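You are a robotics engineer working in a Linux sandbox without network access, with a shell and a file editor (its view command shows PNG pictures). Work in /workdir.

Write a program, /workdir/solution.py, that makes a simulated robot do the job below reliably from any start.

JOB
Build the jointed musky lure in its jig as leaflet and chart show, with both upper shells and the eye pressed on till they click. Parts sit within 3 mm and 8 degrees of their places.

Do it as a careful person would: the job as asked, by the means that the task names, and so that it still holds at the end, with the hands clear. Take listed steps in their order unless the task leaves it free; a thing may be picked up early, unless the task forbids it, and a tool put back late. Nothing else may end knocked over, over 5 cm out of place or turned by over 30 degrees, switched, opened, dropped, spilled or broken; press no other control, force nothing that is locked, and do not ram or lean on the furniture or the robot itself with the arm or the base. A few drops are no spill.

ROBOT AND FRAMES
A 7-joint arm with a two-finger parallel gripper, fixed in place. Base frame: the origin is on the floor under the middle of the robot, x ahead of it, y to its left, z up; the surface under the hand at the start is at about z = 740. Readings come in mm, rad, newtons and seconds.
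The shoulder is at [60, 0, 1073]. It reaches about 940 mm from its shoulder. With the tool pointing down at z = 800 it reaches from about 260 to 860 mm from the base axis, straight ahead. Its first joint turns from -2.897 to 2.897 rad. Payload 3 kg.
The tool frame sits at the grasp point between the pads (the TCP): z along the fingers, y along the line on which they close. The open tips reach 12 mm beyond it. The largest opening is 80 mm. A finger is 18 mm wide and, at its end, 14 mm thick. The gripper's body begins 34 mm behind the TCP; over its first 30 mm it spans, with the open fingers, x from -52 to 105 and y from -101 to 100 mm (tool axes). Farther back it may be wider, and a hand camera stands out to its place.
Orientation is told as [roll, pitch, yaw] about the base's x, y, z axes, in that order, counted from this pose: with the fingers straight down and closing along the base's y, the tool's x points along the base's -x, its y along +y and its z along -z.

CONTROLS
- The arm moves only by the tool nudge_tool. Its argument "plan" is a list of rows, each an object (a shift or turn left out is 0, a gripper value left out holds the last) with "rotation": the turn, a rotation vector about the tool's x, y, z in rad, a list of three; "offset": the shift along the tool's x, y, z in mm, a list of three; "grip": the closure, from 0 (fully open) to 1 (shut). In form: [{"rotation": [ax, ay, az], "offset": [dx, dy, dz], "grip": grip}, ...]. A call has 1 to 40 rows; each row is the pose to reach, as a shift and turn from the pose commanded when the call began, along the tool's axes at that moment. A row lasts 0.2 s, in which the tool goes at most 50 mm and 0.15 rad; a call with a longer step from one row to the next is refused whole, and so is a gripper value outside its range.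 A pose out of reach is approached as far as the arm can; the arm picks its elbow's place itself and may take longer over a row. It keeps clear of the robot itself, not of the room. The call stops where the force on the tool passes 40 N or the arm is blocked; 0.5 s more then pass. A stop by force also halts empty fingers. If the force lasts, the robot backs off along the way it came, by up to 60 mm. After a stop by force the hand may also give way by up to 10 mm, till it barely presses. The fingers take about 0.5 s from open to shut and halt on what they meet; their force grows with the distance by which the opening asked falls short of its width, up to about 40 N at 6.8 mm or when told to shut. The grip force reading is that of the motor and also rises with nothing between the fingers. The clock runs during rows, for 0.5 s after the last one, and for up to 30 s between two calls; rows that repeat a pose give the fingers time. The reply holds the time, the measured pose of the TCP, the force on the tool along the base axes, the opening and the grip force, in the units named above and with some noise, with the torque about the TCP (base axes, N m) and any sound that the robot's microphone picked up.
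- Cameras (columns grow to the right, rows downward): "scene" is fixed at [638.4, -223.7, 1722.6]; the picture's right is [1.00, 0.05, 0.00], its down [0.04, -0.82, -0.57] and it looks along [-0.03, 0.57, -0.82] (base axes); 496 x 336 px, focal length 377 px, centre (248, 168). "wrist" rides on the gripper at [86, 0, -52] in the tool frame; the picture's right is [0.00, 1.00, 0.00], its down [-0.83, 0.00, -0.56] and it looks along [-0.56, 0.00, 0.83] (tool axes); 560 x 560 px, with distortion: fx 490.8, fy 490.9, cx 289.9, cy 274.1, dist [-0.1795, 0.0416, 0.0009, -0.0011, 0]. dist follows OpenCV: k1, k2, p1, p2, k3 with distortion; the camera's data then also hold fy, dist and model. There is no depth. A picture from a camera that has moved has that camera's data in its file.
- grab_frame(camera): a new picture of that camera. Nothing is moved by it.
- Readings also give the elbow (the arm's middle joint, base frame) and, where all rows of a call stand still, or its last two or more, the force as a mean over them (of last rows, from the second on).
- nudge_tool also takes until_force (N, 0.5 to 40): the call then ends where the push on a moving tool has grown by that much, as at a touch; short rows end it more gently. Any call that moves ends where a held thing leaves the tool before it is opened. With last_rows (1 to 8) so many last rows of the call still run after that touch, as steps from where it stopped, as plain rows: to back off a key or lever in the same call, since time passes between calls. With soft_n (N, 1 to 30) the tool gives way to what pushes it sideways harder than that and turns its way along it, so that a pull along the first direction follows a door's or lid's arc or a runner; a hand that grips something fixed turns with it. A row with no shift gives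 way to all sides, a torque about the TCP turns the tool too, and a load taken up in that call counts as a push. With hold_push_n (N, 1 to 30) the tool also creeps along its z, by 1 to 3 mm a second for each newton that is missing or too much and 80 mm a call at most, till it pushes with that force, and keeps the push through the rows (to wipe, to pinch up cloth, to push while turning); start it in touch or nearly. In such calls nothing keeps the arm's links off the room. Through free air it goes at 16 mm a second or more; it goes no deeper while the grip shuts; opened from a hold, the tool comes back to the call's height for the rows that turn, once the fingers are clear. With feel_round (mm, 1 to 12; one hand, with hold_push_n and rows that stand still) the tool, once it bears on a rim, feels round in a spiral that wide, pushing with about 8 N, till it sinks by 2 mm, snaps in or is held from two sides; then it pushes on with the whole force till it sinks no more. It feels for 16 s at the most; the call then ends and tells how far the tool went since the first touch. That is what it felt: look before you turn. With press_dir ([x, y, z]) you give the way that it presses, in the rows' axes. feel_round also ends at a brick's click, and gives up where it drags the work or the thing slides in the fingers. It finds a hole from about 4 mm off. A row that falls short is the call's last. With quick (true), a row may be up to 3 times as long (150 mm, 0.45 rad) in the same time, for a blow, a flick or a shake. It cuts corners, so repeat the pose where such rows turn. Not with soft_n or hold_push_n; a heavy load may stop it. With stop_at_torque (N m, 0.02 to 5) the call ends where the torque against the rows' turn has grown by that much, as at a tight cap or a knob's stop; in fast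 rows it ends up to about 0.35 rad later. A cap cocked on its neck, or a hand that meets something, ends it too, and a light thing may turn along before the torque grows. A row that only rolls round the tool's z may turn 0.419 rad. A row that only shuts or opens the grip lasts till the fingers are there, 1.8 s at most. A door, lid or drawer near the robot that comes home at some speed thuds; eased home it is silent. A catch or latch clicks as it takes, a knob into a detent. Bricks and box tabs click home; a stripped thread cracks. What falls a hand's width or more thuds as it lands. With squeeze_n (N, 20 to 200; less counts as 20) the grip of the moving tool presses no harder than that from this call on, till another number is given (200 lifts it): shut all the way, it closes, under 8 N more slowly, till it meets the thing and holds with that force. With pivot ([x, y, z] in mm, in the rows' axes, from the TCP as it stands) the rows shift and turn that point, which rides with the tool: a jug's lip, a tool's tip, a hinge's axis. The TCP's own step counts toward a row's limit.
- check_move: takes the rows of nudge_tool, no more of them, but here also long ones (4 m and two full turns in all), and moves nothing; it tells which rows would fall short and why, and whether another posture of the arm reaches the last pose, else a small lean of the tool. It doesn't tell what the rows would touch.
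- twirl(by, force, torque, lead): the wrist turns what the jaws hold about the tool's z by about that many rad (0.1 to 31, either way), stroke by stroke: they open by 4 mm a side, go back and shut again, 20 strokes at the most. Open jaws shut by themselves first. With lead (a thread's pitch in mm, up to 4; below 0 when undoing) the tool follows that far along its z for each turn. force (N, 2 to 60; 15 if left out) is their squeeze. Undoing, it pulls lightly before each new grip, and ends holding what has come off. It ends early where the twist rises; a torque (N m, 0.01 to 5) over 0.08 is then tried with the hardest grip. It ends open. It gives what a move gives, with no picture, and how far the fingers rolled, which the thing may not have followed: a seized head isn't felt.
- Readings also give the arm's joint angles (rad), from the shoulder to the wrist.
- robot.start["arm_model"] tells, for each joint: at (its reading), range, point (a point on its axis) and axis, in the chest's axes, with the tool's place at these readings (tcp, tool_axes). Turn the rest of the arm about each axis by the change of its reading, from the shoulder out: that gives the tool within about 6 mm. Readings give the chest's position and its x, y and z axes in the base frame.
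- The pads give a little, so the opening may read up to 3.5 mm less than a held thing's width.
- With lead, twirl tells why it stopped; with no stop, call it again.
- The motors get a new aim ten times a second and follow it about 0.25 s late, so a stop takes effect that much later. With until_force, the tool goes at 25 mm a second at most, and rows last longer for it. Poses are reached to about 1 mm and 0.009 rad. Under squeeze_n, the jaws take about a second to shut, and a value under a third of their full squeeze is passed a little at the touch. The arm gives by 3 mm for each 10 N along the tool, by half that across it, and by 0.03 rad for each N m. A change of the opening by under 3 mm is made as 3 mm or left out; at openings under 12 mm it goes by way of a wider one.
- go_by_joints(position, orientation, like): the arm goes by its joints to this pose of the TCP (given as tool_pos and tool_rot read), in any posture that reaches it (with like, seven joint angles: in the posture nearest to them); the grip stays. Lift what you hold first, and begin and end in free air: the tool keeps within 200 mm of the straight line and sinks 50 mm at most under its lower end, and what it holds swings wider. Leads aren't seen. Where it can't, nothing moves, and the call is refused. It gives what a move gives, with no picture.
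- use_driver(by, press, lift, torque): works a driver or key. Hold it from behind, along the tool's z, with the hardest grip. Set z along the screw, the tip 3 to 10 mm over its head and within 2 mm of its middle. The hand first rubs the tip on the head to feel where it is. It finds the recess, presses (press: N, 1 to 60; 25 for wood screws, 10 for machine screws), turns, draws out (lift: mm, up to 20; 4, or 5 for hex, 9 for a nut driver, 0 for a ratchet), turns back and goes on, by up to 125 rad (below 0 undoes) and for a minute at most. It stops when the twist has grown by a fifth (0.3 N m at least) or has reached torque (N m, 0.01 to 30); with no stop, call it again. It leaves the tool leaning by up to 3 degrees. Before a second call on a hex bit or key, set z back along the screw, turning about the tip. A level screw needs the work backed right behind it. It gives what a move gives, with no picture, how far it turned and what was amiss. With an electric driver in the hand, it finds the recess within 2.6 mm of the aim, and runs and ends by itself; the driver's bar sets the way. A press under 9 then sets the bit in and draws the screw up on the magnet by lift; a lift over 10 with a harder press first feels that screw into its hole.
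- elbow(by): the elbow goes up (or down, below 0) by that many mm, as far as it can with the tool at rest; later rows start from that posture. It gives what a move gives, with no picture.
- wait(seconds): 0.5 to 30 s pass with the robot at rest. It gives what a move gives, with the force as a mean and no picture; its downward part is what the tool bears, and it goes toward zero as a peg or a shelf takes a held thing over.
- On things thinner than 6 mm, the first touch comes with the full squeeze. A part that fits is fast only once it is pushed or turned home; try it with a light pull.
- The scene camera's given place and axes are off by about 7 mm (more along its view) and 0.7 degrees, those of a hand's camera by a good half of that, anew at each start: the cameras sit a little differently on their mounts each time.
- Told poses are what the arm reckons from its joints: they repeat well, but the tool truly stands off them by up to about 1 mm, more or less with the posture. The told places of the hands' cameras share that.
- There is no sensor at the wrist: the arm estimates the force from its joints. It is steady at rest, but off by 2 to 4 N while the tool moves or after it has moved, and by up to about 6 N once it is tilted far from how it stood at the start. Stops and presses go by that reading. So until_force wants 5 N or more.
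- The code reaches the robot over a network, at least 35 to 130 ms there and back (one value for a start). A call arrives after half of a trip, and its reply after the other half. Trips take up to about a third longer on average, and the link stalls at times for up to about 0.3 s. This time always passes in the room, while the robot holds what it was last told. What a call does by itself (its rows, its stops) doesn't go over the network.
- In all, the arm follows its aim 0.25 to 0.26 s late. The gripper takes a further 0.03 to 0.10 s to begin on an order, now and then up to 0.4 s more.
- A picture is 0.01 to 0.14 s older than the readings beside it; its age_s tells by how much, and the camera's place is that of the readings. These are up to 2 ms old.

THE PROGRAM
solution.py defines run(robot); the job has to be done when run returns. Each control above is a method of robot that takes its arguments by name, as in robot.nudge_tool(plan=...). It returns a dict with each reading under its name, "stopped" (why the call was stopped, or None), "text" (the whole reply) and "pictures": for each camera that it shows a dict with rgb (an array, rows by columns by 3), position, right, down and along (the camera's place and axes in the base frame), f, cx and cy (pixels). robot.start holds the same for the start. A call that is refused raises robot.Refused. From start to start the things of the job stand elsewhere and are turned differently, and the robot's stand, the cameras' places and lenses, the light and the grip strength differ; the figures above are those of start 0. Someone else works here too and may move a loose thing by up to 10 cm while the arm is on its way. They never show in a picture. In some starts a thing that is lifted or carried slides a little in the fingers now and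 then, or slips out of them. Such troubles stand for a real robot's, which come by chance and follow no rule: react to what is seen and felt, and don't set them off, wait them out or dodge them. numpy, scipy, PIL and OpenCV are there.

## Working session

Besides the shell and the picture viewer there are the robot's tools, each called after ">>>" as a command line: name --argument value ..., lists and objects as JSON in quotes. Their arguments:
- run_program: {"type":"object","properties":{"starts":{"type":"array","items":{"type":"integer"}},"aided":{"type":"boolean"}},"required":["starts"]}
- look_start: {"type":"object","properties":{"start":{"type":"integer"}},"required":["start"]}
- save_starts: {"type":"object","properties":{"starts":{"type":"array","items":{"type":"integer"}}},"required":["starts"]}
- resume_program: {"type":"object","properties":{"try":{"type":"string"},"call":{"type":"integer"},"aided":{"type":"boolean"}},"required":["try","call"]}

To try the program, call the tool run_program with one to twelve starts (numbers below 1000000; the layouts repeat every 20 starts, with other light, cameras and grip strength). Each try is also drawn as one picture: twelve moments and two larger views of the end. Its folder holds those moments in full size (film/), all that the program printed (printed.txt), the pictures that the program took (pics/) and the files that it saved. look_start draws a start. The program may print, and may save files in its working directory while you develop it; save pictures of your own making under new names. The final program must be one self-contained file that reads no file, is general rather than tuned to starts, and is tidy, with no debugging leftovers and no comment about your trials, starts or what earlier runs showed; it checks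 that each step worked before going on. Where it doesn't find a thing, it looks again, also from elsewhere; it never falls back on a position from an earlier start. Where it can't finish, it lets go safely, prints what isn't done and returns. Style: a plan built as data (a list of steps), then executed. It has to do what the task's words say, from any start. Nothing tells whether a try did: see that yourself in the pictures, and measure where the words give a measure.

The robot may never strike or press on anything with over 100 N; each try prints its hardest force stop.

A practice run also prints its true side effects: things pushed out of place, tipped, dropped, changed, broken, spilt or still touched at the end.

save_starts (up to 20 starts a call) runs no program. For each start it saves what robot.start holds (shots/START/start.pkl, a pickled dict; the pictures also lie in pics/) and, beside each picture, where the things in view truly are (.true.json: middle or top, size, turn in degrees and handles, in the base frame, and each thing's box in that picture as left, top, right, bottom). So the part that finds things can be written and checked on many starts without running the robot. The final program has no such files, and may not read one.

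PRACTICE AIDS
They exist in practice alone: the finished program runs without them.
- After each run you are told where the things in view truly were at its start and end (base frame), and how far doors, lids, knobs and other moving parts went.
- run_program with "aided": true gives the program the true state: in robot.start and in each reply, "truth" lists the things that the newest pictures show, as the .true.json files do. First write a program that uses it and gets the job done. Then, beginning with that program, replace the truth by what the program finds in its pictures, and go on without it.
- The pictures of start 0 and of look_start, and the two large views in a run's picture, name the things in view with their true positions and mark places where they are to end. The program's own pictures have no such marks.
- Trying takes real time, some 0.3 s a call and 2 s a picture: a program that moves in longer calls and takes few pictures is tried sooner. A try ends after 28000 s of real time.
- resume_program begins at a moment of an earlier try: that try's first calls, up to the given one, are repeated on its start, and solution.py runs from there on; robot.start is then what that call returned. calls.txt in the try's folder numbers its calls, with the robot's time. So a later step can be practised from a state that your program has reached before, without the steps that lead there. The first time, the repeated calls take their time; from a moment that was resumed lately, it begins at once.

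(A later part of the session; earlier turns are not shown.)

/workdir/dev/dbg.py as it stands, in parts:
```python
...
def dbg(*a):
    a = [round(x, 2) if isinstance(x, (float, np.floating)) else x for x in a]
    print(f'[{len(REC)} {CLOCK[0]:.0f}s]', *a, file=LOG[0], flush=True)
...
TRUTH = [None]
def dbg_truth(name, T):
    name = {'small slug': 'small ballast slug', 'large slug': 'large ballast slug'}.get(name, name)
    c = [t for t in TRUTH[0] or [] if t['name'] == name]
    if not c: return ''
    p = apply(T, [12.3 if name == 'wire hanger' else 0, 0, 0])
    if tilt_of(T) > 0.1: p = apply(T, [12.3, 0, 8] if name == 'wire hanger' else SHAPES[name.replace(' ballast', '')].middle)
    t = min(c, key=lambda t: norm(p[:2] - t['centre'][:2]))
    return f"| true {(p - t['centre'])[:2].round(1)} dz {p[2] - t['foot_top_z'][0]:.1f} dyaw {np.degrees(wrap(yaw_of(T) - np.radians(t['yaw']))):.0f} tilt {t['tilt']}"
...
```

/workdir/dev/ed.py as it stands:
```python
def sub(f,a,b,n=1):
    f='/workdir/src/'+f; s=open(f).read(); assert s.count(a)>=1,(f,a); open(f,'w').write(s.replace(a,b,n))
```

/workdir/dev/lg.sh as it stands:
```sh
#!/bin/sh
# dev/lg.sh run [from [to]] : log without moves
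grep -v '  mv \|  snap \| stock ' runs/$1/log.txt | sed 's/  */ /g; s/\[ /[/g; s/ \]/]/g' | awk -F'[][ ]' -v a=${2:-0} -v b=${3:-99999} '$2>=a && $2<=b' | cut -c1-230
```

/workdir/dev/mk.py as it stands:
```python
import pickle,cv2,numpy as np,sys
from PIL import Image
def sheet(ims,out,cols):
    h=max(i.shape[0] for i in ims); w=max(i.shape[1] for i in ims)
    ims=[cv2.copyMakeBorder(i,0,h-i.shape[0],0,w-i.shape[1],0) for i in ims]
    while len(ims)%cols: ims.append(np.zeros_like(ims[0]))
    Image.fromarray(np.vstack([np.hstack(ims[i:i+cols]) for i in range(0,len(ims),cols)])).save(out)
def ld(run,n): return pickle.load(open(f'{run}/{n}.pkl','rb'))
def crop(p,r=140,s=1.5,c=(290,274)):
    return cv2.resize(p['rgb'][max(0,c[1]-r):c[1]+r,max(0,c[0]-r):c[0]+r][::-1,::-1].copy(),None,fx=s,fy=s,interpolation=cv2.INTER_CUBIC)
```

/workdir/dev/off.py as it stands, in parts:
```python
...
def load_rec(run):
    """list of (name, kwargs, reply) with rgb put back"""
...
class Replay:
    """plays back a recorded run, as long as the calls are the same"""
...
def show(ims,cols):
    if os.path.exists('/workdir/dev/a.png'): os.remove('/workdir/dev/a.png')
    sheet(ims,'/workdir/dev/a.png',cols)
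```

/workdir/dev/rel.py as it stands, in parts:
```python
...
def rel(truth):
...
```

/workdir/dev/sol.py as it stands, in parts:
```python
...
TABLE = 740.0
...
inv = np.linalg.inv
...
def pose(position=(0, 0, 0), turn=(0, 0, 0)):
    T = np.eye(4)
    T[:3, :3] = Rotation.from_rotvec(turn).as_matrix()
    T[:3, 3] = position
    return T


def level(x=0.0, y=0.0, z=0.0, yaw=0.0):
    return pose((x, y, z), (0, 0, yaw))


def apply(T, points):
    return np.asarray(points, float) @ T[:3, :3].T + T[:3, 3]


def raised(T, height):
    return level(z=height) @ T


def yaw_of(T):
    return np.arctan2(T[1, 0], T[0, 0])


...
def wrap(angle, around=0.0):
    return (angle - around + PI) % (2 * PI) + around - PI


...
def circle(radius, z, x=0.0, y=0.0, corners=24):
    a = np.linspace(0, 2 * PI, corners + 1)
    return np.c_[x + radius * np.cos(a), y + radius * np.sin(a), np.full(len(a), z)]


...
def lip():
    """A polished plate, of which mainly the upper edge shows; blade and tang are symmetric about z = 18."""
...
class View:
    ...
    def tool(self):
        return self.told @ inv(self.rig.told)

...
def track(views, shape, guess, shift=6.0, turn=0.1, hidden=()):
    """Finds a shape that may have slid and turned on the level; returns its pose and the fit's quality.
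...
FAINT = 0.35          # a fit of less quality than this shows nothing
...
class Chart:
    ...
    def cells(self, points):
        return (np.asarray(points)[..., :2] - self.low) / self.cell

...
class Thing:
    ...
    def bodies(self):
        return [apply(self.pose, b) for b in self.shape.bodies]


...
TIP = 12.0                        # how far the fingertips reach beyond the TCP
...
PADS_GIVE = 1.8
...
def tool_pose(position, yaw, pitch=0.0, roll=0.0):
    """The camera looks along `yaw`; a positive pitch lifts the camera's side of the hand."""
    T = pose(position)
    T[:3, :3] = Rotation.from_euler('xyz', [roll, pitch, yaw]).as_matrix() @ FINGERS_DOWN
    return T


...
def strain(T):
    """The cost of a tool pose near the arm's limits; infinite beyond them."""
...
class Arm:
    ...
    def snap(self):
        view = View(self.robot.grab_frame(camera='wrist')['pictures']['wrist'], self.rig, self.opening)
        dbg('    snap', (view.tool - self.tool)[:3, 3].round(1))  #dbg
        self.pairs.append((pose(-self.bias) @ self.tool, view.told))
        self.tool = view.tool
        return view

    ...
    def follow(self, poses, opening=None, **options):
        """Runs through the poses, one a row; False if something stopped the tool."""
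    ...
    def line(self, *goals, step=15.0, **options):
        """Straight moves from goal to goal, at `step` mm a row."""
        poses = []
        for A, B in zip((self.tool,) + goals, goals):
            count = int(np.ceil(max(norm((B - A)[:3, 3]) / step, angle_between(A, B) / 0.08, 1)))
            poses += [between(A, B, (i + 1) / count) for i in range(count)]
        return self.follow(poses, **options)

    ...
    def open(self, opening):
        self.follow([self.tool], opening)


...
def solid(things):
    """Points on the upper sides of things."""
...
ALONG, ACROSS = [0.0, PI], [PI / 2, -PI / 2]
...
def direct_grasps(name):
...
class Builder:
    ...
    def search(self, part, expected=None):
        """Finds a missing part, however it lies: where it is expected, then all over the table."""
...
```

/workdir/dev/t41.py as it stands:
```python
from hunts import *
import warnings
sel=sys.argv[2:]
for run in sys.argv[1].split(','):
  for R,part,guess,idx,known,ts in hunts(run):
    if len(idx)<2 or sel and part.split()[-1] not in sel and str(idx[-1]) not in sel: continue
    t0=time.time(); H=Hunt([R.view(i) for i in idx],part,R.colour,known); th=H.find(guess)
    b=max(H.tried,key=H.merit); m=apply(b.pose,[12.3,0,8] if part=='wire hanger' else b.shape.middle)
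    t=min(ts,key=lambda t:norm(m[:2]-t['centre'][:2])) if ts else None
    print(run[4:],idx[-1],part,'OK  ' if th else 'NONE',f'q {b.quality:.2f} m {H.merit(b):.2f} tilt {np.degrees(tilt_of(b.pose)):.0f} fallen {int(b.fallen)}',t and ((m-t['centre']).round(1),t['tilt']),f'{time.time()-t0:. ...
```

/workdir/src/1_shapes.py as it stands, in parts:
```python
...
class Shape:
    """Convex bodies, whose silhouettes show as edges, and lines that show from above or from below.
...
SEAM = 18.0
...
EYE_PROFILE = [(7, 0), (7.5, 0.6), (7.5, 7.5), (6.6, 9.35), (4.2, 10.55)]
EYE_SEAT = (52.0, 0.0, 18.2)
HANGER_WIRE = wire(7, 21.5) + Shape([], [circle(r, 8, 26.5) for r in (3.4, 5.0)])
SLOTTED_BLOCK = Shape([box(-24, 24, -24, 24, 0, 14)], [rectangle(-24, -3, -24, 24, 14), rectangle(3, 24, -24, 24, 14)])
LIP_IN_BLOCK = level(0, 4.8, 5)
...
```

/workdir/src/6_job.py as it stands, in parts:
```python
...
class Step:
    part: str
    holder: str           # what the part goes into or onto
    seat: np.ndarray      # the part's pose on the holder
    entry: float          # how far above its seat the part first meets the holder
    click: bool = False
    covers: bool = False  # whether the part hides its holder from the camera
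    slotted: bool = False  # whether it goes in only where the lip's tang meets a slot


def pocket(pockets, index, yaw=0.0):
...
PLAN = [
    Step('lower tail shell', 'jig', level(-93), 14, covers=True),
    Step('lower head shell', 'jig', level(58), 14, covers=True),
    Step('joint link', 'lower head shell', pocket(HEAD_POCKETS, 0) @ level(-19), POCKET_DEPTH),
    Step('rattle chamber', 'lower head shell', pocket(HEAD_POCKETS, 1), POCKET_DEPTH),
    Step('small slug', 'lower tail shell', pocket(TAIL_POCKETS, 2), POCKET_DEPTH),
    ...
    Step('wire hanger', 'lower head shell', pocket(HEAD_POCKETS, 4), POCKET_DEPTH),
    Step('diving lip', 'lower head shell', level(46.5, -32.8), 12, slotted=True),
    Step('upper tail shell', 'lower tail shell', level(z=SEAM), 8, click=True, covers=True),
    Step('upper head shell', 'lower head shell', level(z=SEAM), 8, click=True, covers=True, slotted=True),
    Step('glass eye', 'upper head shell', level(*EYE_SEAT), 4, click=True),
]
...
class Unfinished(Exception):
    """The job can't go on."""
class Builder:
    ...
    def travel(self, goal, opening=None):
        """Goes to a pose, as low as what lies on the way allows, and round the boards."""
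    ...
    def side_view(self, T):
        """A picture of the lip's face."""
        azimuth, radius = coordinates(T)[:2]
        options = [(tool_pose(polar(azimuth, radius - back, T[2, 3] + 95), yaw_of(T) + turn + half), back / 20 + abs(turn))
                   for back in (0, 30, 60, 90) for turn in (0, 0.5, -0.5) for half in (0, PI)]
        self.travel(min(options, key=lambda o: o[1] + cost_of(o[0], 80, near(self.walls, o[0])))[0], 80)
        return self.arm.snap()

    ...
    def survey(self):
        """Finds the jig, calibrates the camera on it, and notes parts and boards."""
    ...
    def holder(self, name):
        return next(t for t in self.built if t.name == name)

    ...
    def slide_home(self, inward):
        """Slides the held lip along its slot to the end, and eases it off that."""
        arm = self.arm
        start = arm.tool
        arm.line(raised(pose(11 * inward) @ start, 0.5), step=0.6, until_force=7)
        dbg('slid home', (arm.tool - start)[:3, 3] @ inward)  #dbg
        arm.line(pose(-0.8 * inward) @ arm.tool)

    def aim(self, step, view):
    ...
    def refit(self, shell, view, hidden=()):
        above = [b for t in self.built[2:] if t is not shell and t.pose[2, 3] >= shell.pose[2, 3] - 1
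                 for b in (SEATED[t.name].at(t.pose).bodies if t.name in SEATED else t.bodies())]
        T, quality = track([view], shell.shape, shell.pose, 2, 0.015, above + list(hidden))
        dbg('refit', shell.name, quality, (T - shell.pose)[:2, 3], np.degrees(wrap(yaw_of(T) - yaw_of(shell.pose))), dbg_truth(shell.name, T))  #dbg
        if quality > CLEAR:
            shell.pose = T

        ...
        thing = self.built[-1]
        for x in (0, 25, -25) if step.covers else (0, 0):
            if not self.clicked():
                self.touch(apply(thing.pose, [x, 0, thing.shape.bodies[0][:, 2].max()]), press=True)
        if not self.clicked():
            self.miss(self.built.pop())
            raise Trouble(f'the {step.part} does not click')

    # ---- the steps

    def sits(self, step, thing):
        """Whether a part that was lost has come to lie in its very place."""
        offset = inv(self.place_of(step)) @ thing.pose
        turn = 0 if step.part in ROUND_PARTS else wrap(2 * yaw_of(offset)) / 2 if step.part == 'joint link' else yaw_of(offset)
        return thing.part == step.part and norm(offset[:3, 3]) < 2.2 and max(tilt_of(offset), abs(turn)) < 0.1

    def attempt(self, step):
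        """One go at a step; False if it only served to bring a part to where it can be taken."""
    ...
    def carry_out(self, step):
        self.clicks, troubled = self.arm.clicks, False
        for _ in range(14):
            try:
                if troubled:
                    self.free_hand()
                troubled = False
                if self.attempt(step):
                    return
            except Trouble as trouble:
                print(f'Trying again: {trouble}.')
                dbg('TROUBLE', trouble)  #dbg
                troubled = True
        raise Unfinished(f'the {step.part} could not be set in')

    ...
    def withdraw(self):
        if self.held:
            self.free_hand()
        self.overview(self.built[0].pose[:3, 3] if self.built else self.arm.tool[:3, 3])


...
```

```bash
cd /workdir/dev; cat > lipkick.py <<'E'
from rel import *
import re
for run in sorted(sum((glob.glob(f'/workdir/runs/{a}*') for a in sys.argv[1:]),[])):
    try: log=open(run+'/log.txt').read()
    except Exception: continue
    m=re.search(r'\[(\d+) \S+ ===== upper head',log)
    if not m: continue
    rec=load_rec(run); print(run[14:]); last=None
    for i in range(int(m.group(1)),len(rec)):
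        n,k,L=rec[i]
        if not L.get('truth'): continue
        r=rel(L['truth']); lip=re.search(r'lip\S+',r)
        if not lip: continue
        sh=[t for t in L['truth'] if t['name']=='upper head shell']; lo=[t for t in L['truth'] if t['name']=='lower head shell']
        s=(lip.group(0),sh and (sh[0]['foot_top_z'][0],sh[0]['tilt']),lo and (lo[0]['foot_top_z'][0],lo[0]['tilt']),L.get('heard'))
        if s!=last and sh and sh[0]['centre'][2]<797: print('  ',i,*s,'w',L.get('gripper_width'),[a for a in k if a!='plan' and a!='camera'],k.get('until_force',''))
        last=s
E
python3 lipkick.py 011 012 013 016
```

```text
011_start3
   564 lip(0,0,z770,y1) (740.0, 0) (752.0, 0) None w 0.0 [] 
   623 lip(0,0,z770,y1) (740.0, 1) (752.0, 0) None w 53.3 [] 
   625 lip(0,0,z770,y1) (760.0, 1) (752.0, 0) None w 53.3 [] 
   626 lip(0,0,z770,y1) (740.0, 0) (752.0, 0) None w 0.0 [] 
   662 lip(0,0,z770,y1) (760.0, 0) (752.0, 0) None w 52.8 [] 
   665 lip(0,0,z770,y1) (782.0, 0) (752.0, 0) None w 52.8 ['until_force'] 9
   666 lip(-1,-0,z770,y1,T1) (777.0, 0) (752.0, 0) None w 52.8 ['until_force'] 9
   667 lip(-1,-3,z770,y-1) (771.0, 0) (752.0, 0) None w 52.8 ['hold_push_n', 'feel_round', 'press_dir'] 
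   668 lip(-1,-4,z770,y-1) (771.0, 3) (751.0, 3) None w 61.9 [] 
   673 lip(-1,-4,z770,y-2) (771.0, 0) (752.0, 0) None w 0.0 ['until_force'] 25
   674 lip(-1,-3,z770,y-2) (770.0, 0) (752.0, 0) snap w 0.0 ['until_force'] 38
   675 lip(-1,-3,z770,y-2) (770.0, 0) (752.0, 0) None w 0.0 [] 
   687 lip(-1,-3,z770,y-2) (770.0, 0) (752.0, 0) snap w 13.5 ['until_force'] 25
   688 lip(-1,-3,z770,y-2) (770.0, 0) (752.0, 0) None w 22.6 [] 
012_start0
   227 lip(-1,-0,z770) (740.0, 0) (752.0, 0) None w 0.0 [] 
   234 lip(-1,-0,z770) (760.0, 0) (752.0, 0) None w 50.0 [] 
   235 lip(-1,-0,z770) (740.0, 0) (752.0, 0) None w 0.0 [] 
   245 lip(-1,-0,z770) (759.0, 0) (752.0, 0) None w 53.0 [] 
   249 lip(-1,-0,z770) (754.0, 1) (752.0, 0) None w 53.0 [] 
   250 lip(-1,-0,z770) (740.0, 0) (752.0, 0) None w 53.0 ['until_force'] 7
   259 lip(-1,-0,z770) (760.0, 0) (752.0, 0) None w 53.0 [] 
   262 lip(-1,-0,z770) (781.0, 0) (752.0, 0) None w 53.0 ['until_force'] 9
   263 lip(-1,-0,z770,y-1) (773.0, 1) (752.0, 0) None w 53.0 ['until_force'] 9
   264 lip(-1,-1,z770,y-1) (771.0, 0) (752.0, 0) None w 53.0 ['hold_push_n', 'feel_round', 'press_dir'] 
   265 lip(-1,-6,z770,y1) (770.0, 3) (751.0, 3) None w 62.0 [] 
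   270 lip(-1,-6,z770,y1) (770.0, 0) (752.0, 0) snap w 0.0 ['until_force'] 25
   271 lip(-1,-6,z770,y1) (770.0, 0) (752.0, 0) None w 0.0 [] 
   282 lip(0,-7,z770,y1) (770.0, 0) (752.0, 0) None w 13.8 ['until_force'] 9
   283 lip(0,-7,z770,y1) (769.0, 1) (751.0, 1) snap w 13.8 ['until_force'] 25
   284 lip(0,-7,z770,y1) (770.0, 0) (752.0, 0) None w 22.8 [] 
012_start1
   256 lip(-0,-1,z770,y1) (740.0, 0) (752.0, 0) None w None [] 
   266 lip(-0,-1,z770,y1) (781.0, 0) (752.0, 0) None w 53.3 ['until_force'] 9
   267 lip(0,0,z770,y1) (770.0, 2) (752.0, 0) None w 53.3 ['until_force'] 9
   268 lip(-1,-0,z770) (771.0, 1) (752.0, 1) None w 53.3 ['hold_push_n', 'feel_round', 'press_dir'] 
   269 lip(-1,-9,z770,y1) (770.0, 5) (751.0, 5) None w 62.2 [] 
   270 lip(-1,-9,z770,y1) (770.0, 4) (751.0, 4) None w 62.2 [] 
   274 lip(-1,-8,z770,y1) (770.0, 0) (752.0, 0) snap w 0.0 ['until_force'] 25
   275 lip(-1,-8,z770,y1) (770.0, 0) (752.0, 0) None w 0.0 [] 
   287 lip(0,-5,z770,y1,T4) (767.0, 9) (749.0, 9) None w 13.7 ['hold_push_n', 'feel_round', 'press_dir'] 
   288 lip(0,-7,z770,y2) (770.0, 1) (752.0, 1) snap w 13.7 ['until_force'] 25
   289 lip(0,-7,z770,y2) (770.0, 0) (752.0, 0) None w 22.6 [] 
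012_start2
   272 lip(-2,1,z770,y-4) (740.0, 0) (752.0, 0) None w None [] 
   279 lip(-2,1,z770,y-4) (760.0, 0) (752.0, 0) None w 52.8 [] 
   282 lip(-2,1,z770,y-4) (782.0, 0) (752.0, 0) None w 52.8 ['until_force'] 9
   283 lip(-2,-0,z770,y-3,T1) (770.0, 2) (752.0, 0) None w 52.8 ['until_force'] 9
   284 lip(-1,0,z770,y-4) (770.0, 0) (752.0, 0) snap w 52.8 ['hold_push_n', 'feel_round', 'press_dir'] 
   285 lip(-1,0,z770,y-4) (770.0, 0) (752.0, 0) None w 61.9 [] 
   299 lip(-1,0,z770,y-4,T1) (769.0, 2) (751.0, 2) snap w 13.7 ['until_force'] 25
   300 lip(-1,0,z770,y-4) (770.0, 0) (752.0, 0) None w 22.4 [] 
013_start12
   232 lip(-1,-0,z770) (740.0, 0) (752.0, 0) None w None [] 
   239 lip(-1,-0,z770) (760.0, 0) (752.0, 0) None w 53.1 [] 
   242 lip(-1,-0,z770) (782.0, 0) (752.0, 0) None w 53.1 ['until_force'] 9
   243 lip(-1,-1,z770,y-1,T2) (770.0, 3) (752.0, 0) None w 53.1 ['until_force'] 15
   244 lip(-1,-3,z770,y-1,T4) (770.0, 0) (752.0, 0) snap w 53.1 ['hold_push_n', 'feel_round', 'press_dir'] 
   245 lip(0,-4,z770,T2) (770.0, 0) (752.0, 0) None w 61.2 [] 
   258 lip(-0,-5,z770,y-1) (770.0, 0) (752.0, 0) None w 13.6 ['until_force'] 15
   259 lip(-1,-5,z770,y-1) (770.0, 1) (752.0, 1) snap w 13.6 ['until_force'] 22
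   260 lip(0,-4,z770) (770.0, 1) (752.0, 1) None w 13.6 [] 
   261 lip(0,-4,z770) (770.0, 0) (752.0, 0) None w 21.6 [] 
013_start3
   255 lip(-1,-1,z770,y-2) (740.0, 0) (752.0, 0) None w None [] 
   262 lip(-1,-1,z770,y-2) (760.0, 0) (752.0, 0) None w 53.3 [] 
   264 lip(-1,-1,z770,y-2) (740.0, 0) (752.0, 0) None w 53.3 ['until_force'] 7
   273 lip(-1,-1,z770,y-2) (760.0, 0) (752.0, 0) None w 53.3 [] 
   276 lip(-1,-1,z770,y-2) (782.0, 0) (752.0, 0) None w 53.3 ['until_force'] 9
   277 lip(-1,-1,z770,y-1,T2) (775.0, 1) (752.0, 0) None w 53.3 ['until_force'] 15
   278 lip(-1,-0,z770,y1,T1) (771.0, 0) (752.0, 0) None w 53.3 ['hold_push_n', 'feel_round', 'press_dir'] 
   279 lip(0,-1,z770,y1,T1) (770.0, 0) (752.0, 0) snap w 53.3 ['until_force'] 22
   280 lip(-1,-0,z770,y1,T1) (770.0, 1) (752.0, 1) None w 53.3 [] 
   281 lip(-1,-2,z770,y1) (770.0, 0) (752.0, 0) None w 61.1 [] 
   295 lip(-1,-4,z770) (769.0, 0) (751.0, 0) snap w 13.5 ['until_force'] 22
   296 lip(-1,-4,z770) (770.0, 0) (752.0, 0) None w 13.5 [] 
   297 lip(-1,-3,z770) (770.0, 0) (752.0, 0) None w 21.6 [] 
013_start8
   221 lip(-1,-0,z770) (740.0, 0) (752.0, 0) None w None [] 
   228 lip(-1,-0,z770) (760.0, 0) (752.0, 0) None w 52.9 [] 
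   231 lip(-1,-0,z770) (782.0, 0) (752.0, 0) None w 52.9 ['until_force'] 9
   232 lip(-1,-0,z770,T2) (776.0, 1) (752.0, 0) None w 53.1 ['until_force'] 15
   233 lip(0,-1,z770,y1,T1) (771.0, 0) (752.0, 0) None w 53.1 ['hold_push_n', 'feel_round', 'press_dir'] 
   234 lip(-1,-2,z770,y1) (770.0, 0) (752.0, 0) snap w 53.1 ['until_force'] 22
   235 lip(1,-0,z770,y2) (770.0, 0) (752.0, 0) None w 61.0 [] 
   259 lip(0,-1,z770,y2) (770.0, 1) (752.0, 1) None w 13.4 ['until_force'] 15
   260 lip(0,-1,z770,y2,T1) (769.0, 2) (751.0, 2) snap w 13.4 ['until_force'] 22
   261 lip(0,-1,z770,y2) (769.0, 2) (751.0, 2) None w 13.4 [] 
   262 lip(0,-1,z770,y2) (770.0, 0) (752.0, 0) None w 21.4 [] 
016_start1
   489 lip(-1,0,z770,y-1,T4) (782.0, 0) (752.0, 0) None w 52.9 ['until_force'] 9
   490 lip(-1,0,z770,T2) (771.0, 0) (752.0, 0) None w 52.9 ['until_force'] 15
   491 lip(-1,0,z770,T2) (770.0, 0) (752.0, 0) snap w 52.9 ['until_force'] 22
   492 lip(-1,-7,z770,y-2) (770.0, 0) (752.0, 0) None w 61.0 [] 
```

```bash
cd /workdir/dev; python3 - <<'E'
from ed import sub
sub('6_job.py','''    slotted: bool = False  # whether it goes in only where the lip's tang meets a slot
''','''    slotted: bool = False  # whether it goes in only where the lip's tang meets a slot
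    jolts: bool = False   # whether pressing it on may shake the lip outward
''')
sub('6_job.py','''click=True, covers=True, slotted=True),
    Step('glass eye', 'upper head shell', level(*EYE_SEAT), 4, click=True),''','''click=True, covers=True, slotted=True, jolts=True),
    Step('glass eye', 'upper head shell', level(*EYE_SEAT), 4, click=True, jolts=True),''')
sub('6_job.py',"""    Step('diving lip', 'lower head shell', level(46.5, -32.8), 12, slotted=True),""","""    Step('diving lip', 'lower head shell', LIP_SEAT, 12, slotted=True),""")
sub('1_shapes.py','''EYE_SEAT = ''','''LIP_SEAT = level(46.5, -32.8)
EYE_SEAT = ''')
sub('6_job.py','''        arm.line(pose(-0.8 * inward) @ arm.tool)
''','''        arm.line(pose(-2 * inward) @ arm.tool, step=1)
''')
sub('6_job.py','''    # ---- the steps
''','''    def lip_stands_out(self):
        """How far the lip has slid out of the closed head; None if it is not to be seen."""
        head = self.holder('upper head shell')
        view = self.side_view(self.holder('diving lip').pose)
        self.refit(head, view)
        place = head.pose @ level(z=-SEAM) @ LIP_SEAT
        T, quality = track([view], BLADE, place @ level(y=-5), (0, 8), 0.02)
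        dbg('lip out', quality, (inv(place) @ T)[:2, 3], np.degrees(wrap(yaw_of(T) - yaw_of(place))), dbg_truth('diving lip', T))  #dbg
        return -(inv(place) @ T)[1, 3] if quality > FAINT else None

    def nudge_lip(self, farther):
        """Pushes the lip along its slot with the side of the shut fingers."""
        blade_end = self.holder('upper head shell').pose @ level(z=-SEAM) @ LIP_SEAT @ level(y=-24)
        poses = [blade_end @ tool_pose((0, farther - 9, 12 + TIP), yaw) for yaw in ACROSS]
        end = min(poses, key=strain)
        start = pose(-18 * blade_end[:3, 1]) @ end
        self.travel(raised(start, 35), 0)
        self.arm.line(start, step=8, until_force=7)
        self.arm.line(end, end, step=1.5, until_force=6)
        self.arm.line(start, raised(start, 35), step=8)

    def keep_lip(self):
        """Sees that the lip still sits in its place, and pushes it back if not."""
        for farther in (0.3, 1.0, 2.0, None):
            out = self.lip_stands_out()
            if out is not None and out < (1.3 if farther == 0.3 else 2.0):
                return
            if farther is None:
                raise Unfinished('the diving lip has left its place')
            self.nudge_lip(farther)

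    # ---- the steps
''')
sub('6_job.py','''                if self.attempt(step):
                    return
''','''                done = done or self.attempt(step)
                if done:
                    return self.keep_lip() if step.jolts else None
''')
sub('6_job.py','''        self.clicks, troubled = self.arm.clicks, False
''','''        self.clicks, troubled, done = self.arm.clicks, False, False
''')
sub('1_shapes.py','''SLOTTED_BLOCK = ''','''BLADE = Shape(lip().bodies[:1], lip().lines[:1] + lip().lines[2:])
SLOTTED_BLOCK = ''')
E
cat > exp5.py <<'E'


# ---- development only: ways of letting go of the head
def dev_run(robot):
    b = Builder(robot); b.survey()
    for step in PLAN:
        dbg('=====', step.part); b.carry_out(step)
    arm = b.arm; head = b.holder('upper head shell')
    def lip():
        t = {x['name']: x for x in TRUTH[0] or []}
        if 'diving lip' not in t: return None
        return round(float((np.r_[t['diving lip']['centre'][:2], 0] - apply(head.pose @ LIP_SEAT, [0, 0, 0]))[:2] @ head.pose[:2, 1]), 1)
    g = min((g for g in direct_grasps('upper head shell') if abs(g.tool[2, 0]) < 0.01 and g.opening > 70 and g.tool[0, 0] < 0), key=lambda g: strain(head.pose @ g.tool))
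    for side in (0.9, -0.9):
        for way in 'ABCD':
            b.nudge_lip(0.0 if way == 'D' else 2.5)
            T = head.pose @ g.tool
            b.travel(raised(T, 55), 70); arm.snap(); before = lip()
            arm.line(T, step=8); arm.open(0); gripped = lip(); w = arm.opening + PADS_GIVE
            arm.line(pose(side * head.pose[:3, 1]) @ arm.tool)
            arm.line(raised(arm.tool, -11), step=1.5, until_force=22); pressed = lip()
            if way == 'B':
                arm.open(w - 2.6); arm.open(w + 0.5)
            if way == 'C':
                arm.follow([arm.tool] * 3, 0, squeeze_n=20)
            arm.open(w + 6); after = lip()
            if way == 'C':
                arm.follow([arm.tool], w + 6, squeeze_n=200)
            arm.line(raised(arm.tool, 55), step=12)
            dbg('RELEASE', way, side, before, gripped, pressed, after)
    b.keep_lip(); b.withdraw()
E
cd ..; ./build.sh dev/dbg.py dev/exp5.py; python3 -c "import solution"
```

```text
(no output)
```

>>> run_program --starts '[6,9,14,15]' --aided true

```text
start 6: the program ran to its end; ended at 715 s after 390 calls; force stops 1, the hardest at 40 N; side effects: none; picture: runs/017_start6/film.png
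truly, at the start (base frame, mm): lower head shell middle [218.0, 437.0, 749.0], turned 104.0 degrees; lower tail shell middle [226.0, 645.0, 749.0], turned 108.0 degrees; wire hanger middle [304.0, 681.0, 748.0], turned 12.0 degrees; wire hanger middle [296.0, 503.0, 748.0], turned 138.0 degrees; wire hanger middle [406.0, 660.0, 748.0], turned -27.0 degrees; wire hanger middle [336.0, 786.0, 748.0], turned -72.0 degrees; joint link middle [526.0, 619.0, 748.0], turned -118.0 degrees; large ballast slug middle [745.0, 281.0, 748.0], turned 101.0 degrees; small ballast slug middle [489.0, 580.0, 748.0], turned -149.0 degrees; rattle chamber middle [730.0, 323.0, 748.0], turned 45.0 degrees; diving lip middle [659.0, 466.0, 763.0], turned -75.0 degrees; upper head shell middle [565.0, 111.0, 751.0], turned 174.0 degrees; upper tail shell middle [773.0, 80.0, 749.0], turned 31.0 degrees; glass eye middle [838.0, 174.0, 745.0], turned -87.0 degrees
truly, at the end (base frame, mm): lower head shell middle [532.0, 422.0, 761.0], turned -45.0 degrees; lower tail shell middle [426.0, 528.0, 761.0], turned -44.0 degrees; wire hanger middle [526.0, 394.0, 769.0], turned -136.0 degrees; wire hanger middle [406.0, 524.0, 769.0], turned -134.0 degrees; wire hanger middle [391.0, 561.0, 769.0], turned 137.0 degrees; wire hanger middle [590.0, 363.0, 769.0], turned -46.0 degrees; joint link middle [466.0, 488.0, 769.0], turned -46.0 degrees; diving lip middle [540.0, 365.0, 770.0], turned -45.0 degrees; upper head shell middle [532.0, 422.0, 781.0], turned -45.0 degrees; upper tail shell middle [426.0, 528.0, 779.0], turned -45.0 degrees; glass eye middle [569.0, 385.0, 793.0], turned -31.0 degrees; slotted block middle [654.0, 465.0, 747.0], turned -74.0 degrees
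Trying again: there was no room to take the wire hanger.
Trying again: there was no room to take the wire hanger.

start 9: the program ran to its end; ended at 567 s after 341 calls; force stops 0; side effects: none; picture: runs/017_start9/film.png
truly, at the start (base frame, mm): lower head shell middle [207.0, 690.0, 749.0], turned -53.0 degrees; lower tail shell middle [99.0, 568.0, 749.0], turned 71.0 degrees; wire hanger middle [196.0, 802.0, 748.0], turned 134.0 degrees; wire hanger middle [401.0, 678.0, 748.0], turned -135.0 degrees; wire hanger middle [522.0, 633.0, 748.0], turned -112.0 degrees; wire hanger middle [307.0, 749.0, 748.0], turned 90.0 degrees; joint link middle [356.0, 404.0, 748.0], turned 41.0 degrees; large ballast slug middle [570.0, 568.0, 748.0], turned -88.0 degrees; rattle chamber middle [551.0, 492.0, 748.0], turned -166.0 degrees; diving lip middle [644.0, 422.0, 763.0], turned -13.0 degrees; upper head shell middle [511.0, 145.0, 751.0], turned 109.0 degrees; upper tail shell middle [773.0, 158.0, 749.0], turned 20.0 degrees
truly, at the end (base frame, mm): lower head shell middle [498.0, 458.0, 761.0], turned -45.0 degrees; lower tail shell middle [390.0, 564.0, 761.0], turned -45.0 degrees; wire hanger middle [370.0, 559.0, 769.0], turned -132.0 degrees; wire hanger middle [492.0, 430.0, 769.0], turned -136.0 degrees; wire hanger middle [557.0, 400.0, 769.0], turned -44.0 degrees; joint link middle [431.0, 524.0, 769.0], turned -44.0 degrees; diving lip middle [506.0, 402.0, 770.0], turned -45.0 degrees; upper head shell middle [498.0, 458.0, 781.0], turned -44.0 degrees; upper tail shell middle [390.0, 564.0, 779.0], turned -45.0 degrees; glass eye middle [535.0, 422.0, 793.0], turned -165.0 degrees; slotted block middle [643.0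, 418.0, 747.0], turned -12.0 degrees

start 14: the program ran to its end; ended at 657 s after 374 calls; force stops 0; side effects: none; picture: runs/017_start14/film.png
truly, at the start (base frame, mm): lower head shell middle [268.0, 620.0, 749.0], turned -44.0 degrees; lower tail shell middle [331.0, 807.0, 749.0], turned -90.0 degrees; wire hanger middle [260.0, 453.0, 748.0], turned -72.0 degrees; wire hanger middle [512.0, 615.0, 748.0], turned -76.0 degrees; wire hanger middle [257.0, 746.0, 748.0], turned -169.0 degrees; wire hanger middle [385.0, 632.0, 748.0], turned 48.0 degrees; joint link middle [365.0, 311.0, 748.0], turned 29.0 degrees; large ballast slug middle [444.0, 255.0, 748.0], turned -152.0 degrees; small ballast slug middle [710.0, 229.0, 748.0], turned 81.0 degrees; rattle chamber middle [661.0, 165.0, 748.0], turned -142.0 degrees; diving lip middle [658.0, 441.0, 763.0], turned -29.0 degrees; upper head shell middle [507.0, 148.0, 751.0], turned 162.0 degrees; upper tail shell middle [843.0, 147.0, 749.0], turned -81.0 degrees; glass eye middle [671.0, 27.0, 745.0], turned 138.0 degrees
truly, at the end (base frame, mm): lower head shell middle [567.0, 387.0, 761.0], turned -45.0 degrees; lower tail shell middle [461.0, 493.0, 761.0], turned -45.0 degrees; wire hanger middle [426.0, 526.0, 769.0], turned 136.0 degrees; wire hanger middle [441.0, 489.0, 769.0], turned -134.0 degrees; wire hanger middle [562.0, 359.0, 769.0], turned -136.0 degrees; joint link middle [502.0, 453.0, 769.0], turned -46.0 degrees; diving lip middle [577.0, 331.0, 770.0], turned -44.0 degrees; upper head shell middle [567.0, 387.0, 781.0], turned -45.0 degrees; upper tail shell middle [461.0, 493.0, 779.0], turned -45.0 degrees; glass eye middle [604.0,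 350.0, 793.0], turned 169.0 degrees; slotted block middle [655.0, 436.0, 747.0], turned -29.0 degrees
Trying again: the lower tail shell is not where it was.

start 15: the program ran to its end; ended at 565 s after 341 calls; force stops 0; side effects: none; picture: runs/017_start15/film.png
truly, at the start (base frame, mm): lower head shell middle [353.0, 372.0, 749.0], turned -23.0 degrees; lower tail shell middle [249.0, 699.0, 749.0], turned 30.0 degrees; wire hanger middle [618.0, 481.0, 748.0], turned -83.0 degrees; wire hanger middle [328.0, 618.0, 748.0], turned 171.0 degrees; wire hanger middle [224.0, 519.0, 748.0], turned -67.0 degrees; joint link middle [489.0, 649.0, 748.0], turned 47.0 degrees; large ballast slug middle [512.0, 233.0, 748.0], turned 75.0 degrees; small ballast slug middle [710.0, 352.0, 748.0], turned -139.0 degrees; rattle chamber middle [486.0, 313.0, 748.0], turned 126.0 degrees; diving lip middle [679.0, 442.0, 763.0], turned -71.0 degrees; upper head shell middle [592.0, 118.0, 751.0], turned -135.0 degrees; upper tail shell middle [776.0, 183.0, 749.0], turned 35.0 degrees; glass eye middle [713.0, 248.0, 745.0], turned -175.0 degrees
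truly, at the end (base frame, mm): lower head shell middle [568.0, 386.0, 761.0], turned -45.0 degrees; lower tail shell middle [461.0, 493.0, 761.0], turned -45.0 degrees; wire hanger middle [562.0, 359.0, 769.0], turned -136.0 degrees; wire hanger middle [441.0, 488.0, 769.0], turned -131.0 degrees; wire hanger middle [426.0, 526.0, 769.0], turned 136.0 degrees; joint link middle [502.0, 453.0, 769.0], turned -45.0 degrees; diving lip middle [577.0, 331.0, 770.0], turned -45.0 degrees; upper head shell middle [568.0, 386.0, 781.0], turned -45.0 degrees; upper tail shell middle [461.0, 493.0, 779.0], turned -45.0 degrees; glass eye middle [604.0, 350.0, 793.0], turned -145.0 degrees; slotted block middle [674.0, 440.0, 747.0], turned -71.0 degrees
```

```bash
cd /workdir; for s in 6 9 14 15; do echo == $s; dev/lg.sh 017_start$s | grep 'RELEASE\|lip out\|slid home\|check diving\|TROUB\|drag\|inspect\|set down' | cut -c1-170; done; cd dev; python3 lipkick.py 017 | awk '/^017/{n=0} n++<9'
```

```text
== 6
[57 98s] set down 0.04 [348.61 383.54] [0. 0. 55.91] 754.68
[159 250s] drag wire hanger (array([329.18, 790.06, 768.44]), array([50., 0., 0.]))
[162 264s] TROUBLE there was no room to take the wire hanger
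[173 289s] inspect wire hanger wire hanger [380.02 800.28 740.] 0.57 4 -> (array([371.97, 802.19, 746.]), 0.51, 90, True, '| true [0.2 -0.2] dz 7.2 dyaw -1 tilt 90')
[173 289s] drag wire hanger (array([366.69, 803.94, 764.41]), array([-43.3, 25. , 0.]))
[176 315s] TROUBLE there was no room to take the wire hanger
[187 340s] inspect wire hanger wire hanger [370.77 809.58 740.] 0.71 4 -> (array([371.46, 809.65, 740.]), 0.59, 0, False, '| true [1. -0.8] dz 0.0 dyaw -0 tilt 0')
[194 348s] set down 1.32 [92.46 719.27] [0. 40. 162.22] 756.62
[228 410s] slid home 5.09
[233 418s] check diving lip 0.71 [0.72 -0.55] 0.47 | true [0.9 -0.4] dz 0.0 dyaw 0 tilt 0
[263 466s] lip out 0.58 [0. -0.48] 3.4 | true [0.5 0.2] dz 0.0 dyaw 3 tilt 0
[282 498s] lip out 0.73 [-0. -0.33] 1.64 | true [1.3 -1.1] dz 0.0 dyaw 0 tilt 0
[294 523s] RELEASE A 0.9 0.9 -1.2 -1.2 -1.2
[308 550s] RELEASE B 0.9 0.9 -0.5 -0.5 -0.5
[322 577s] RELEASE C 0.9 0.9 0.9 0.9 0.9
[334 602s] RELEASE D 0.9 0.9 0.9 0.9 0.9
[346 627s] RELEASE A -0.9 0.9 0.9 -0.5 -0.5
[360 653s] RELEASE B -0.9 0.9 -0.5 -0.5 -1.2
[374 680s] RELEASE C -0.9 0.9 0.9 0.2 0.2
[386 705s] RELEASE D -0.9 0.2 -2.6 -2.6 -2.6
[388 711s] lip out 0.66 [-0. -1.04] -0.85 | true [1.6 -0.4] dz 0.0 dyaw -1 tilt 0
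== 9
[177 259s] slid home 4.38
[182 267s] check diving lip 0.6 [-2.19 -0.48] -4.81 | true [-1. 1.2] dz 0.0 dyaw -2 tilt 4
[215 325s] lip out 0.61 [0.02 0.23] -4.37 | true [0. 0.4] dz 0.0 dyaw -2 tilt 0
[233 350s] lip out 0.6 [0.01 -0.75] -2.8 | true [0.2 0.8] dz 0.0 dyaw -2 tilt 0
[245 374s] RELEASE A 0.9 -0.0 -2.9 -2.9 -2.9
[259 402s] RELEASE B 0.9 -0.0 -0.0 -0.0 -0.0
[273 430s] RELEASE C 0.9 0.7 -0.0 -0.0 -0.0
[285 454s] RELEASE D 0.9 -0.0 -5.7 -5.7 -5.7
[297 479s] RELEASE A -0.9 -0.0 -4.3 -4.3 -4.3
[311 506s] RELEASE B -0.9 -0.0 -0.0 -0.0 -0.0
[325 532s] RELEASE C -0.9 -0.0 -3.6 -2.9 -2.9
[337 557s] RELEASE D -0.9 -1.5 -1.5 -0.8 -1.5
[339 563s] lip out 0.61 [0.02 -0.42] -3.05 | true [0.8 0.6] dz 0.0 dyaw -2 tilt 0
== 14
[25 46s] TROUBLE the lower tail shell is not where it was
[36 68s] inspect lower tail shell lower tail shell [331.76 807.32 740.] 0 4 -> (array([317.11, 881.59, 740.]), 0.77, 0, False, '| true [0.1 0.6] dz 0.0 dyaw 0 tilt 0')
[43 87s] set down 1.31 [105.41 718.57] [0. 40. 178.26] 757.24
[202 332s] slid home 4.66
[207 340s] check diving lip 0.71 [0.07 -0.58] -0.53 | true [1.7 0.8] dz 0.0 dyaw 0 tilt 0
[214 350s] set down 0.35 [776.93 -66.37] [0. -10. 89.53] 755.09
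[250 411s] lip out 0.74 [0.01 -0.69] -1.04 | true [1.4 0.6] dz 0.0 dyaw 0 tilt 0
[266 436s] lip out 0.75 [-0.01 -0.62] -0.45 | true [1.4 0.5] dz 0.0 dyaw 1 tilt 0
[278 461s] RELEASE A 0.9 -0.6 -0.6 -0.6 -0.6
[292 489s] RELEASE B 0.9 -0.6 -0.6 -0.6 -0.6
[306 516s] RELEASE C 0.9 -0.6 -2.0 -2.0 -2.0
[318 541s] RELEASE D 0.9 -0.6 -0.6 -0.6 -0.6
[330 566s] RELEASE A -0.9 -0.6 -0.6 -0.6 -0.6
[344 594s] RELEASE B -0.9 -0.6 -0.6 -0.6 -0.6
[358 621s] RELEASE C -0.9 -0.6 -0.6 -0.6 -0.6
[370 646s] RELEASE D -0.9 -0.6 -2.0 -2.0 -2.0
[372 652s] lip out 0.73 [0. 0.36] 0.79 | true [1.2 0.5] dz 0.0 dyaw 0 tilt 0
== 15
[176 258s] slid home 3.68
[181 266s] check diving lip 0.65 [0.55 -0.21] 0.09 | true [-0.3 -1.1] dz 0.0 dyaw 0 tilt 0
[214 318s] lip out 0.56 [0.01 0.71] -1.95 | true [1.1 -1.7] dz 0.0 dyaw -2 tilt 0
[233 348s] lip out 0.61 [0. 0.23] 2.34 | true [-0.9 -0.6] dz 0.0 dyaw 2 tilt 0
[245 373s] RELEASE A 0.9 2.0 0.6 0.6 0.6
[259 400s] RELEASE B 0.9 2.0 -0.9 -0.9 -0.9
[273 427s] RELEASE C 0.9 2.0 2.0 2.0 2.0
[285 451s] RELEASE D 0.9 2.0 2.0 2.0 2.0
[297 476s] RELEASE A -0.9 2.0 2.0 0.6 -0.2
[311 504s] RELEASE B -0.9 2.0 2.0 1.3 1.3
[325 530s] RELEASE C -0.9 2.0 1.3 0.6 -3.7
[337 555s] RELEASE D -0.9 1.3 1.3 0.6 0.6
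[339 561s] lip out 0.42 [0. 1.11] -2.94 | true [0.4 -1.6] dz 0.0 dyaw -3 tilt 0
017_start14
   232 lip(-1,-0,z770,y-1) (740.0, 0) (752.0, 0) None w None [] 
   239 lip(-1,-0,z770,y-1) (760.0, 0) (752.0, 0) None w 53.2 [] 
   242 lip(-1,-0,z770,y-1) (782.0, 1) (752.0, 0) None w 53.2 ['until_force'] 9
   243 lip(-1,-0,z770,y-1) (771.0, 0) (752.0, 0) None w 53.2 ['until_force'] 15
   244 lip(-1,-0,z770,y-1) (770.0, 0) (752.0, 0) snap w 53.2 ['until_force'] 22
   245 lip(-1,-0,z770,y-1) (770.0, 0) (752.0, 0) None w 53.2 [] 
   261 lip(-1,-0,z770,y-1) (770.0, 1) (752.0, 1) snap w 13.8 ['until_force'] 15
   262 lip(-1,-0,z770,y-1) (770.0, 0) (752.0, 0) None w 21.8 [] 
017_start15
   197 lip(1,-0,z770) (740.0, 0) (752.0, 0) None w None [] 
   204 lip(1,-0,z770) (760.0, 0) (752.0, 0) None w 53.1 [] 
   207 lip(1,-0,z770) (783.0, 0) (752.0, 0) None w 53.1 ['until_force'] 9
   208 lip(-1,0,z770) (771.0, 0) (752.0, 0) None w 53.1 ['until_force'] 15
   209 lip(-1,-0,z770) (770.0, 0) (752.0, 0) snap w 53.1 ['until_force'] 22
   210 lip(-1,-0,z770) (770.0, 0) (752.0, 0) None w 61.1 [] 
   227 lip(0,-1,z770) (769.0, 2) (751.0, 2) snap w 13.9 ['until_force'] 36
   228 lip(1,-0,z770) (769.0, 1) (752.0, 1) None w 13.9 [] 
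017_start6
   247 lip(1,-0,z770) (740.0, 0) (752.0, 0) None w None [] 
   254 lip(1,-0,z770) (760.0, 0) (752.0, 0) None w 53.3 [] 
   257 lip(1,-0,z770) (782.0, 0) (752.0, 0) None w 53.3 ['until_force'] 9
   258 lip(0,-1,z770) (770.0, 0) (752.0, 0) snap w 53.3 ['until_force'] 15
   259 lip(0,-1,z770) (770.0, 0) (752.0, 0) None w 61.2 [] 
   274 lip(-1,-2,z770,y1) (770.0, 0) (752.0, 0) None w 13.7 ['until_force'] 15
   275 lip(-1,-2,z770,y1) (770.0, 1) (752.0, 1) None w 13.7 ['until_force'] 22
   276 lip(-1,-2,z770,y1) (769.0, 2) (751.0, 2) snap w 13.4 ['until_force'] 36
017_start9
   196 lip(-2,-0,z770,y-3,T4) (740.0, 0) (752.0, 0) None w None [] 
   203 lip(-2,-0,z770,y-3,T4) (760.0, 0) (752.0, 0) None w 53.3 [] 
   206 lip(-2,-0,z770,y-3,T4) (782.0, 0) (752.0, 0) None w 53.3 ['until_force'] 9
   207 lip(-1,0,z770,y-3,T3) (771.0, 2) (752.0, 0) None w 53.3 ['until_force'] 15
   208 lip(-1,-0,z770,y-2) (771.0, 2) (752.0, 0) None w 53.3 ['until_force'] 15
   209 lip(-1,-0,z770,y-2) (770.0, 0) (752.0, 0) snap w 53.3 ['until_force'] 22
   210 lip(-1,-0,z770,y-2) (770.0, 0) (752.0, 0) None w 53.3 [] 
   226 lip(-1,-0,z770) (770.0, 0) (752.0, 0) None w 13.4 ['until_force'] 15
```

```bash
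cd /workdir; dev/lg.sh 017_start6 150 200 | cut -c1-170; cd dev; cat > t45.py <<'E'
from off import *
import sol
b=Builder(Replay('/workdir/runs/'+sys.argv[1])); b.survey()
pickle.dump((b.built,b.loose,b.walls,b.chart,b.middle),open('/workdir/dev/survey.pkl','wb'))
ch=b.chart; im=np.zeros(ch.seen.shape+(3,),np.uint8); im[ch.table]=(60,110,70); im[ch.warm]=(230,160,60); im[ch.gray]=(200,200,200)
for p in b.walls: cv2.circle(im,tuple(ch.cells(p).round().astype(int).tolist()),1,(255,0,int(p[2]-TABLE)),-1)
for p in solid(b.loose+b.built): cv2.circle(im,tuple(ch.cells(p).round().astype(int).tolist()),0,(0,255,255),-1)
ys,xs=np.nonzero(ch.seen); c=ch.cells(np.array([[0,0],[1000,1000]])).astype(int)
show([im[max(c[0,1],0):c[1,1],max(c[0,0],0):c[1,0]][::-1].copy(),cv2.resize(cv2.imread(sorted(glob.glob('/workdir/runs/'+sys.argv[1]+'/pics/*scene.png'))[0])[...,::-1],None,fx=1.5,fy=1.5)],2)
E
python3 t45.py 017_start6
```

```text
[151 236s] shut 10.6 11.88 0.63 [-0.32 -0.24 0.65] 1.25 | true [-0.1 -0.4] dz 0.0 dyaw -0 tilt 0
[154 243s] in hand 0.64 0.63 [0.03 0.13 -0.] -0.03 | true [0.7 -0.2] dz 0.0 dyaw -0 tilt 1
[154 243s] refit lower head shell 0.82 [0.24 -0.14] -0.42 | true [0.5 -0.] dz 0.0 dyaw -1 tilt 0
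[156 247s] proud 0.55 [0.17 0.32]
[159 250s] refit lower head shell 0.85 [0.48 0.28] 0.49 | true [0.9 0.3] dz 0.0 dyaw -0 tilt 0
[159 250s] check wire hanger 0.66 [-0.42 -0.29] -0.07 | true [0.8 0.1] dz 0.0 dyaw -1 tilt 0
[159 250s] ===== wire hanger
[159 250s] drag wire hanger (array([329.18, 790.06, 768.44]), array([50., 0., 0.]))
[162 264s] TROUBLE there was no room to take the wire hanger
[173 289s] inspect wire hanger wire hanger [380.02 800.28 740.] 0.57 4 -> (array([371.97, 802.19, 746.]), 0.51, 90, True, '| true [0.2 -0.2] dz 7.2 dyaw -1 tilt 90')
[173 289s] drag wire hanger (array([366.69, 803.94, 764.41]), array([-43.3, 25. , 0.]))
[176 315s] TROUBLE there was no room to take the wire hanger
[187 340s] inspect wire hanger wire hanger [370.77 809.58 740.] 0.71 4 -> (array([371.46, 809.65, 740.]), 0.59, 0, False, '| true [1. -0.8] dz 0.0 dyaw -0 tilt 0')
[187 340s] choose wire hanger [371.46 809.65] cost 5.46 direct False open 28.0 [0. 40. 179.73]
[189 342s] look wire hanger 0.69 moved [-0.04 -0.1] 0.83 | true [1.1 -1.] dz 0.0 dyaw 1 tilt 0
[193 346s] shut 10.8 12.0 0.87 [0.65 -0.01 -0.02] 0.3 | true [1. -0.1] dz 0.0 dyaw 1 tilt 0
[194 348s] set down 1.32 [92.46 719.27] [0. 40. 162.22] 756.62
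[198 358s] choose wire hanger [92.46 719.27] cost 0.41 direct True open 27.88 [0. 0. -9.25]
[200 364s] look wire hanger 0.61 moved [0.29 1.23] -2.5 | true [0.1 -0.9] dz 0.0 dyaw -1 tilt 0
```

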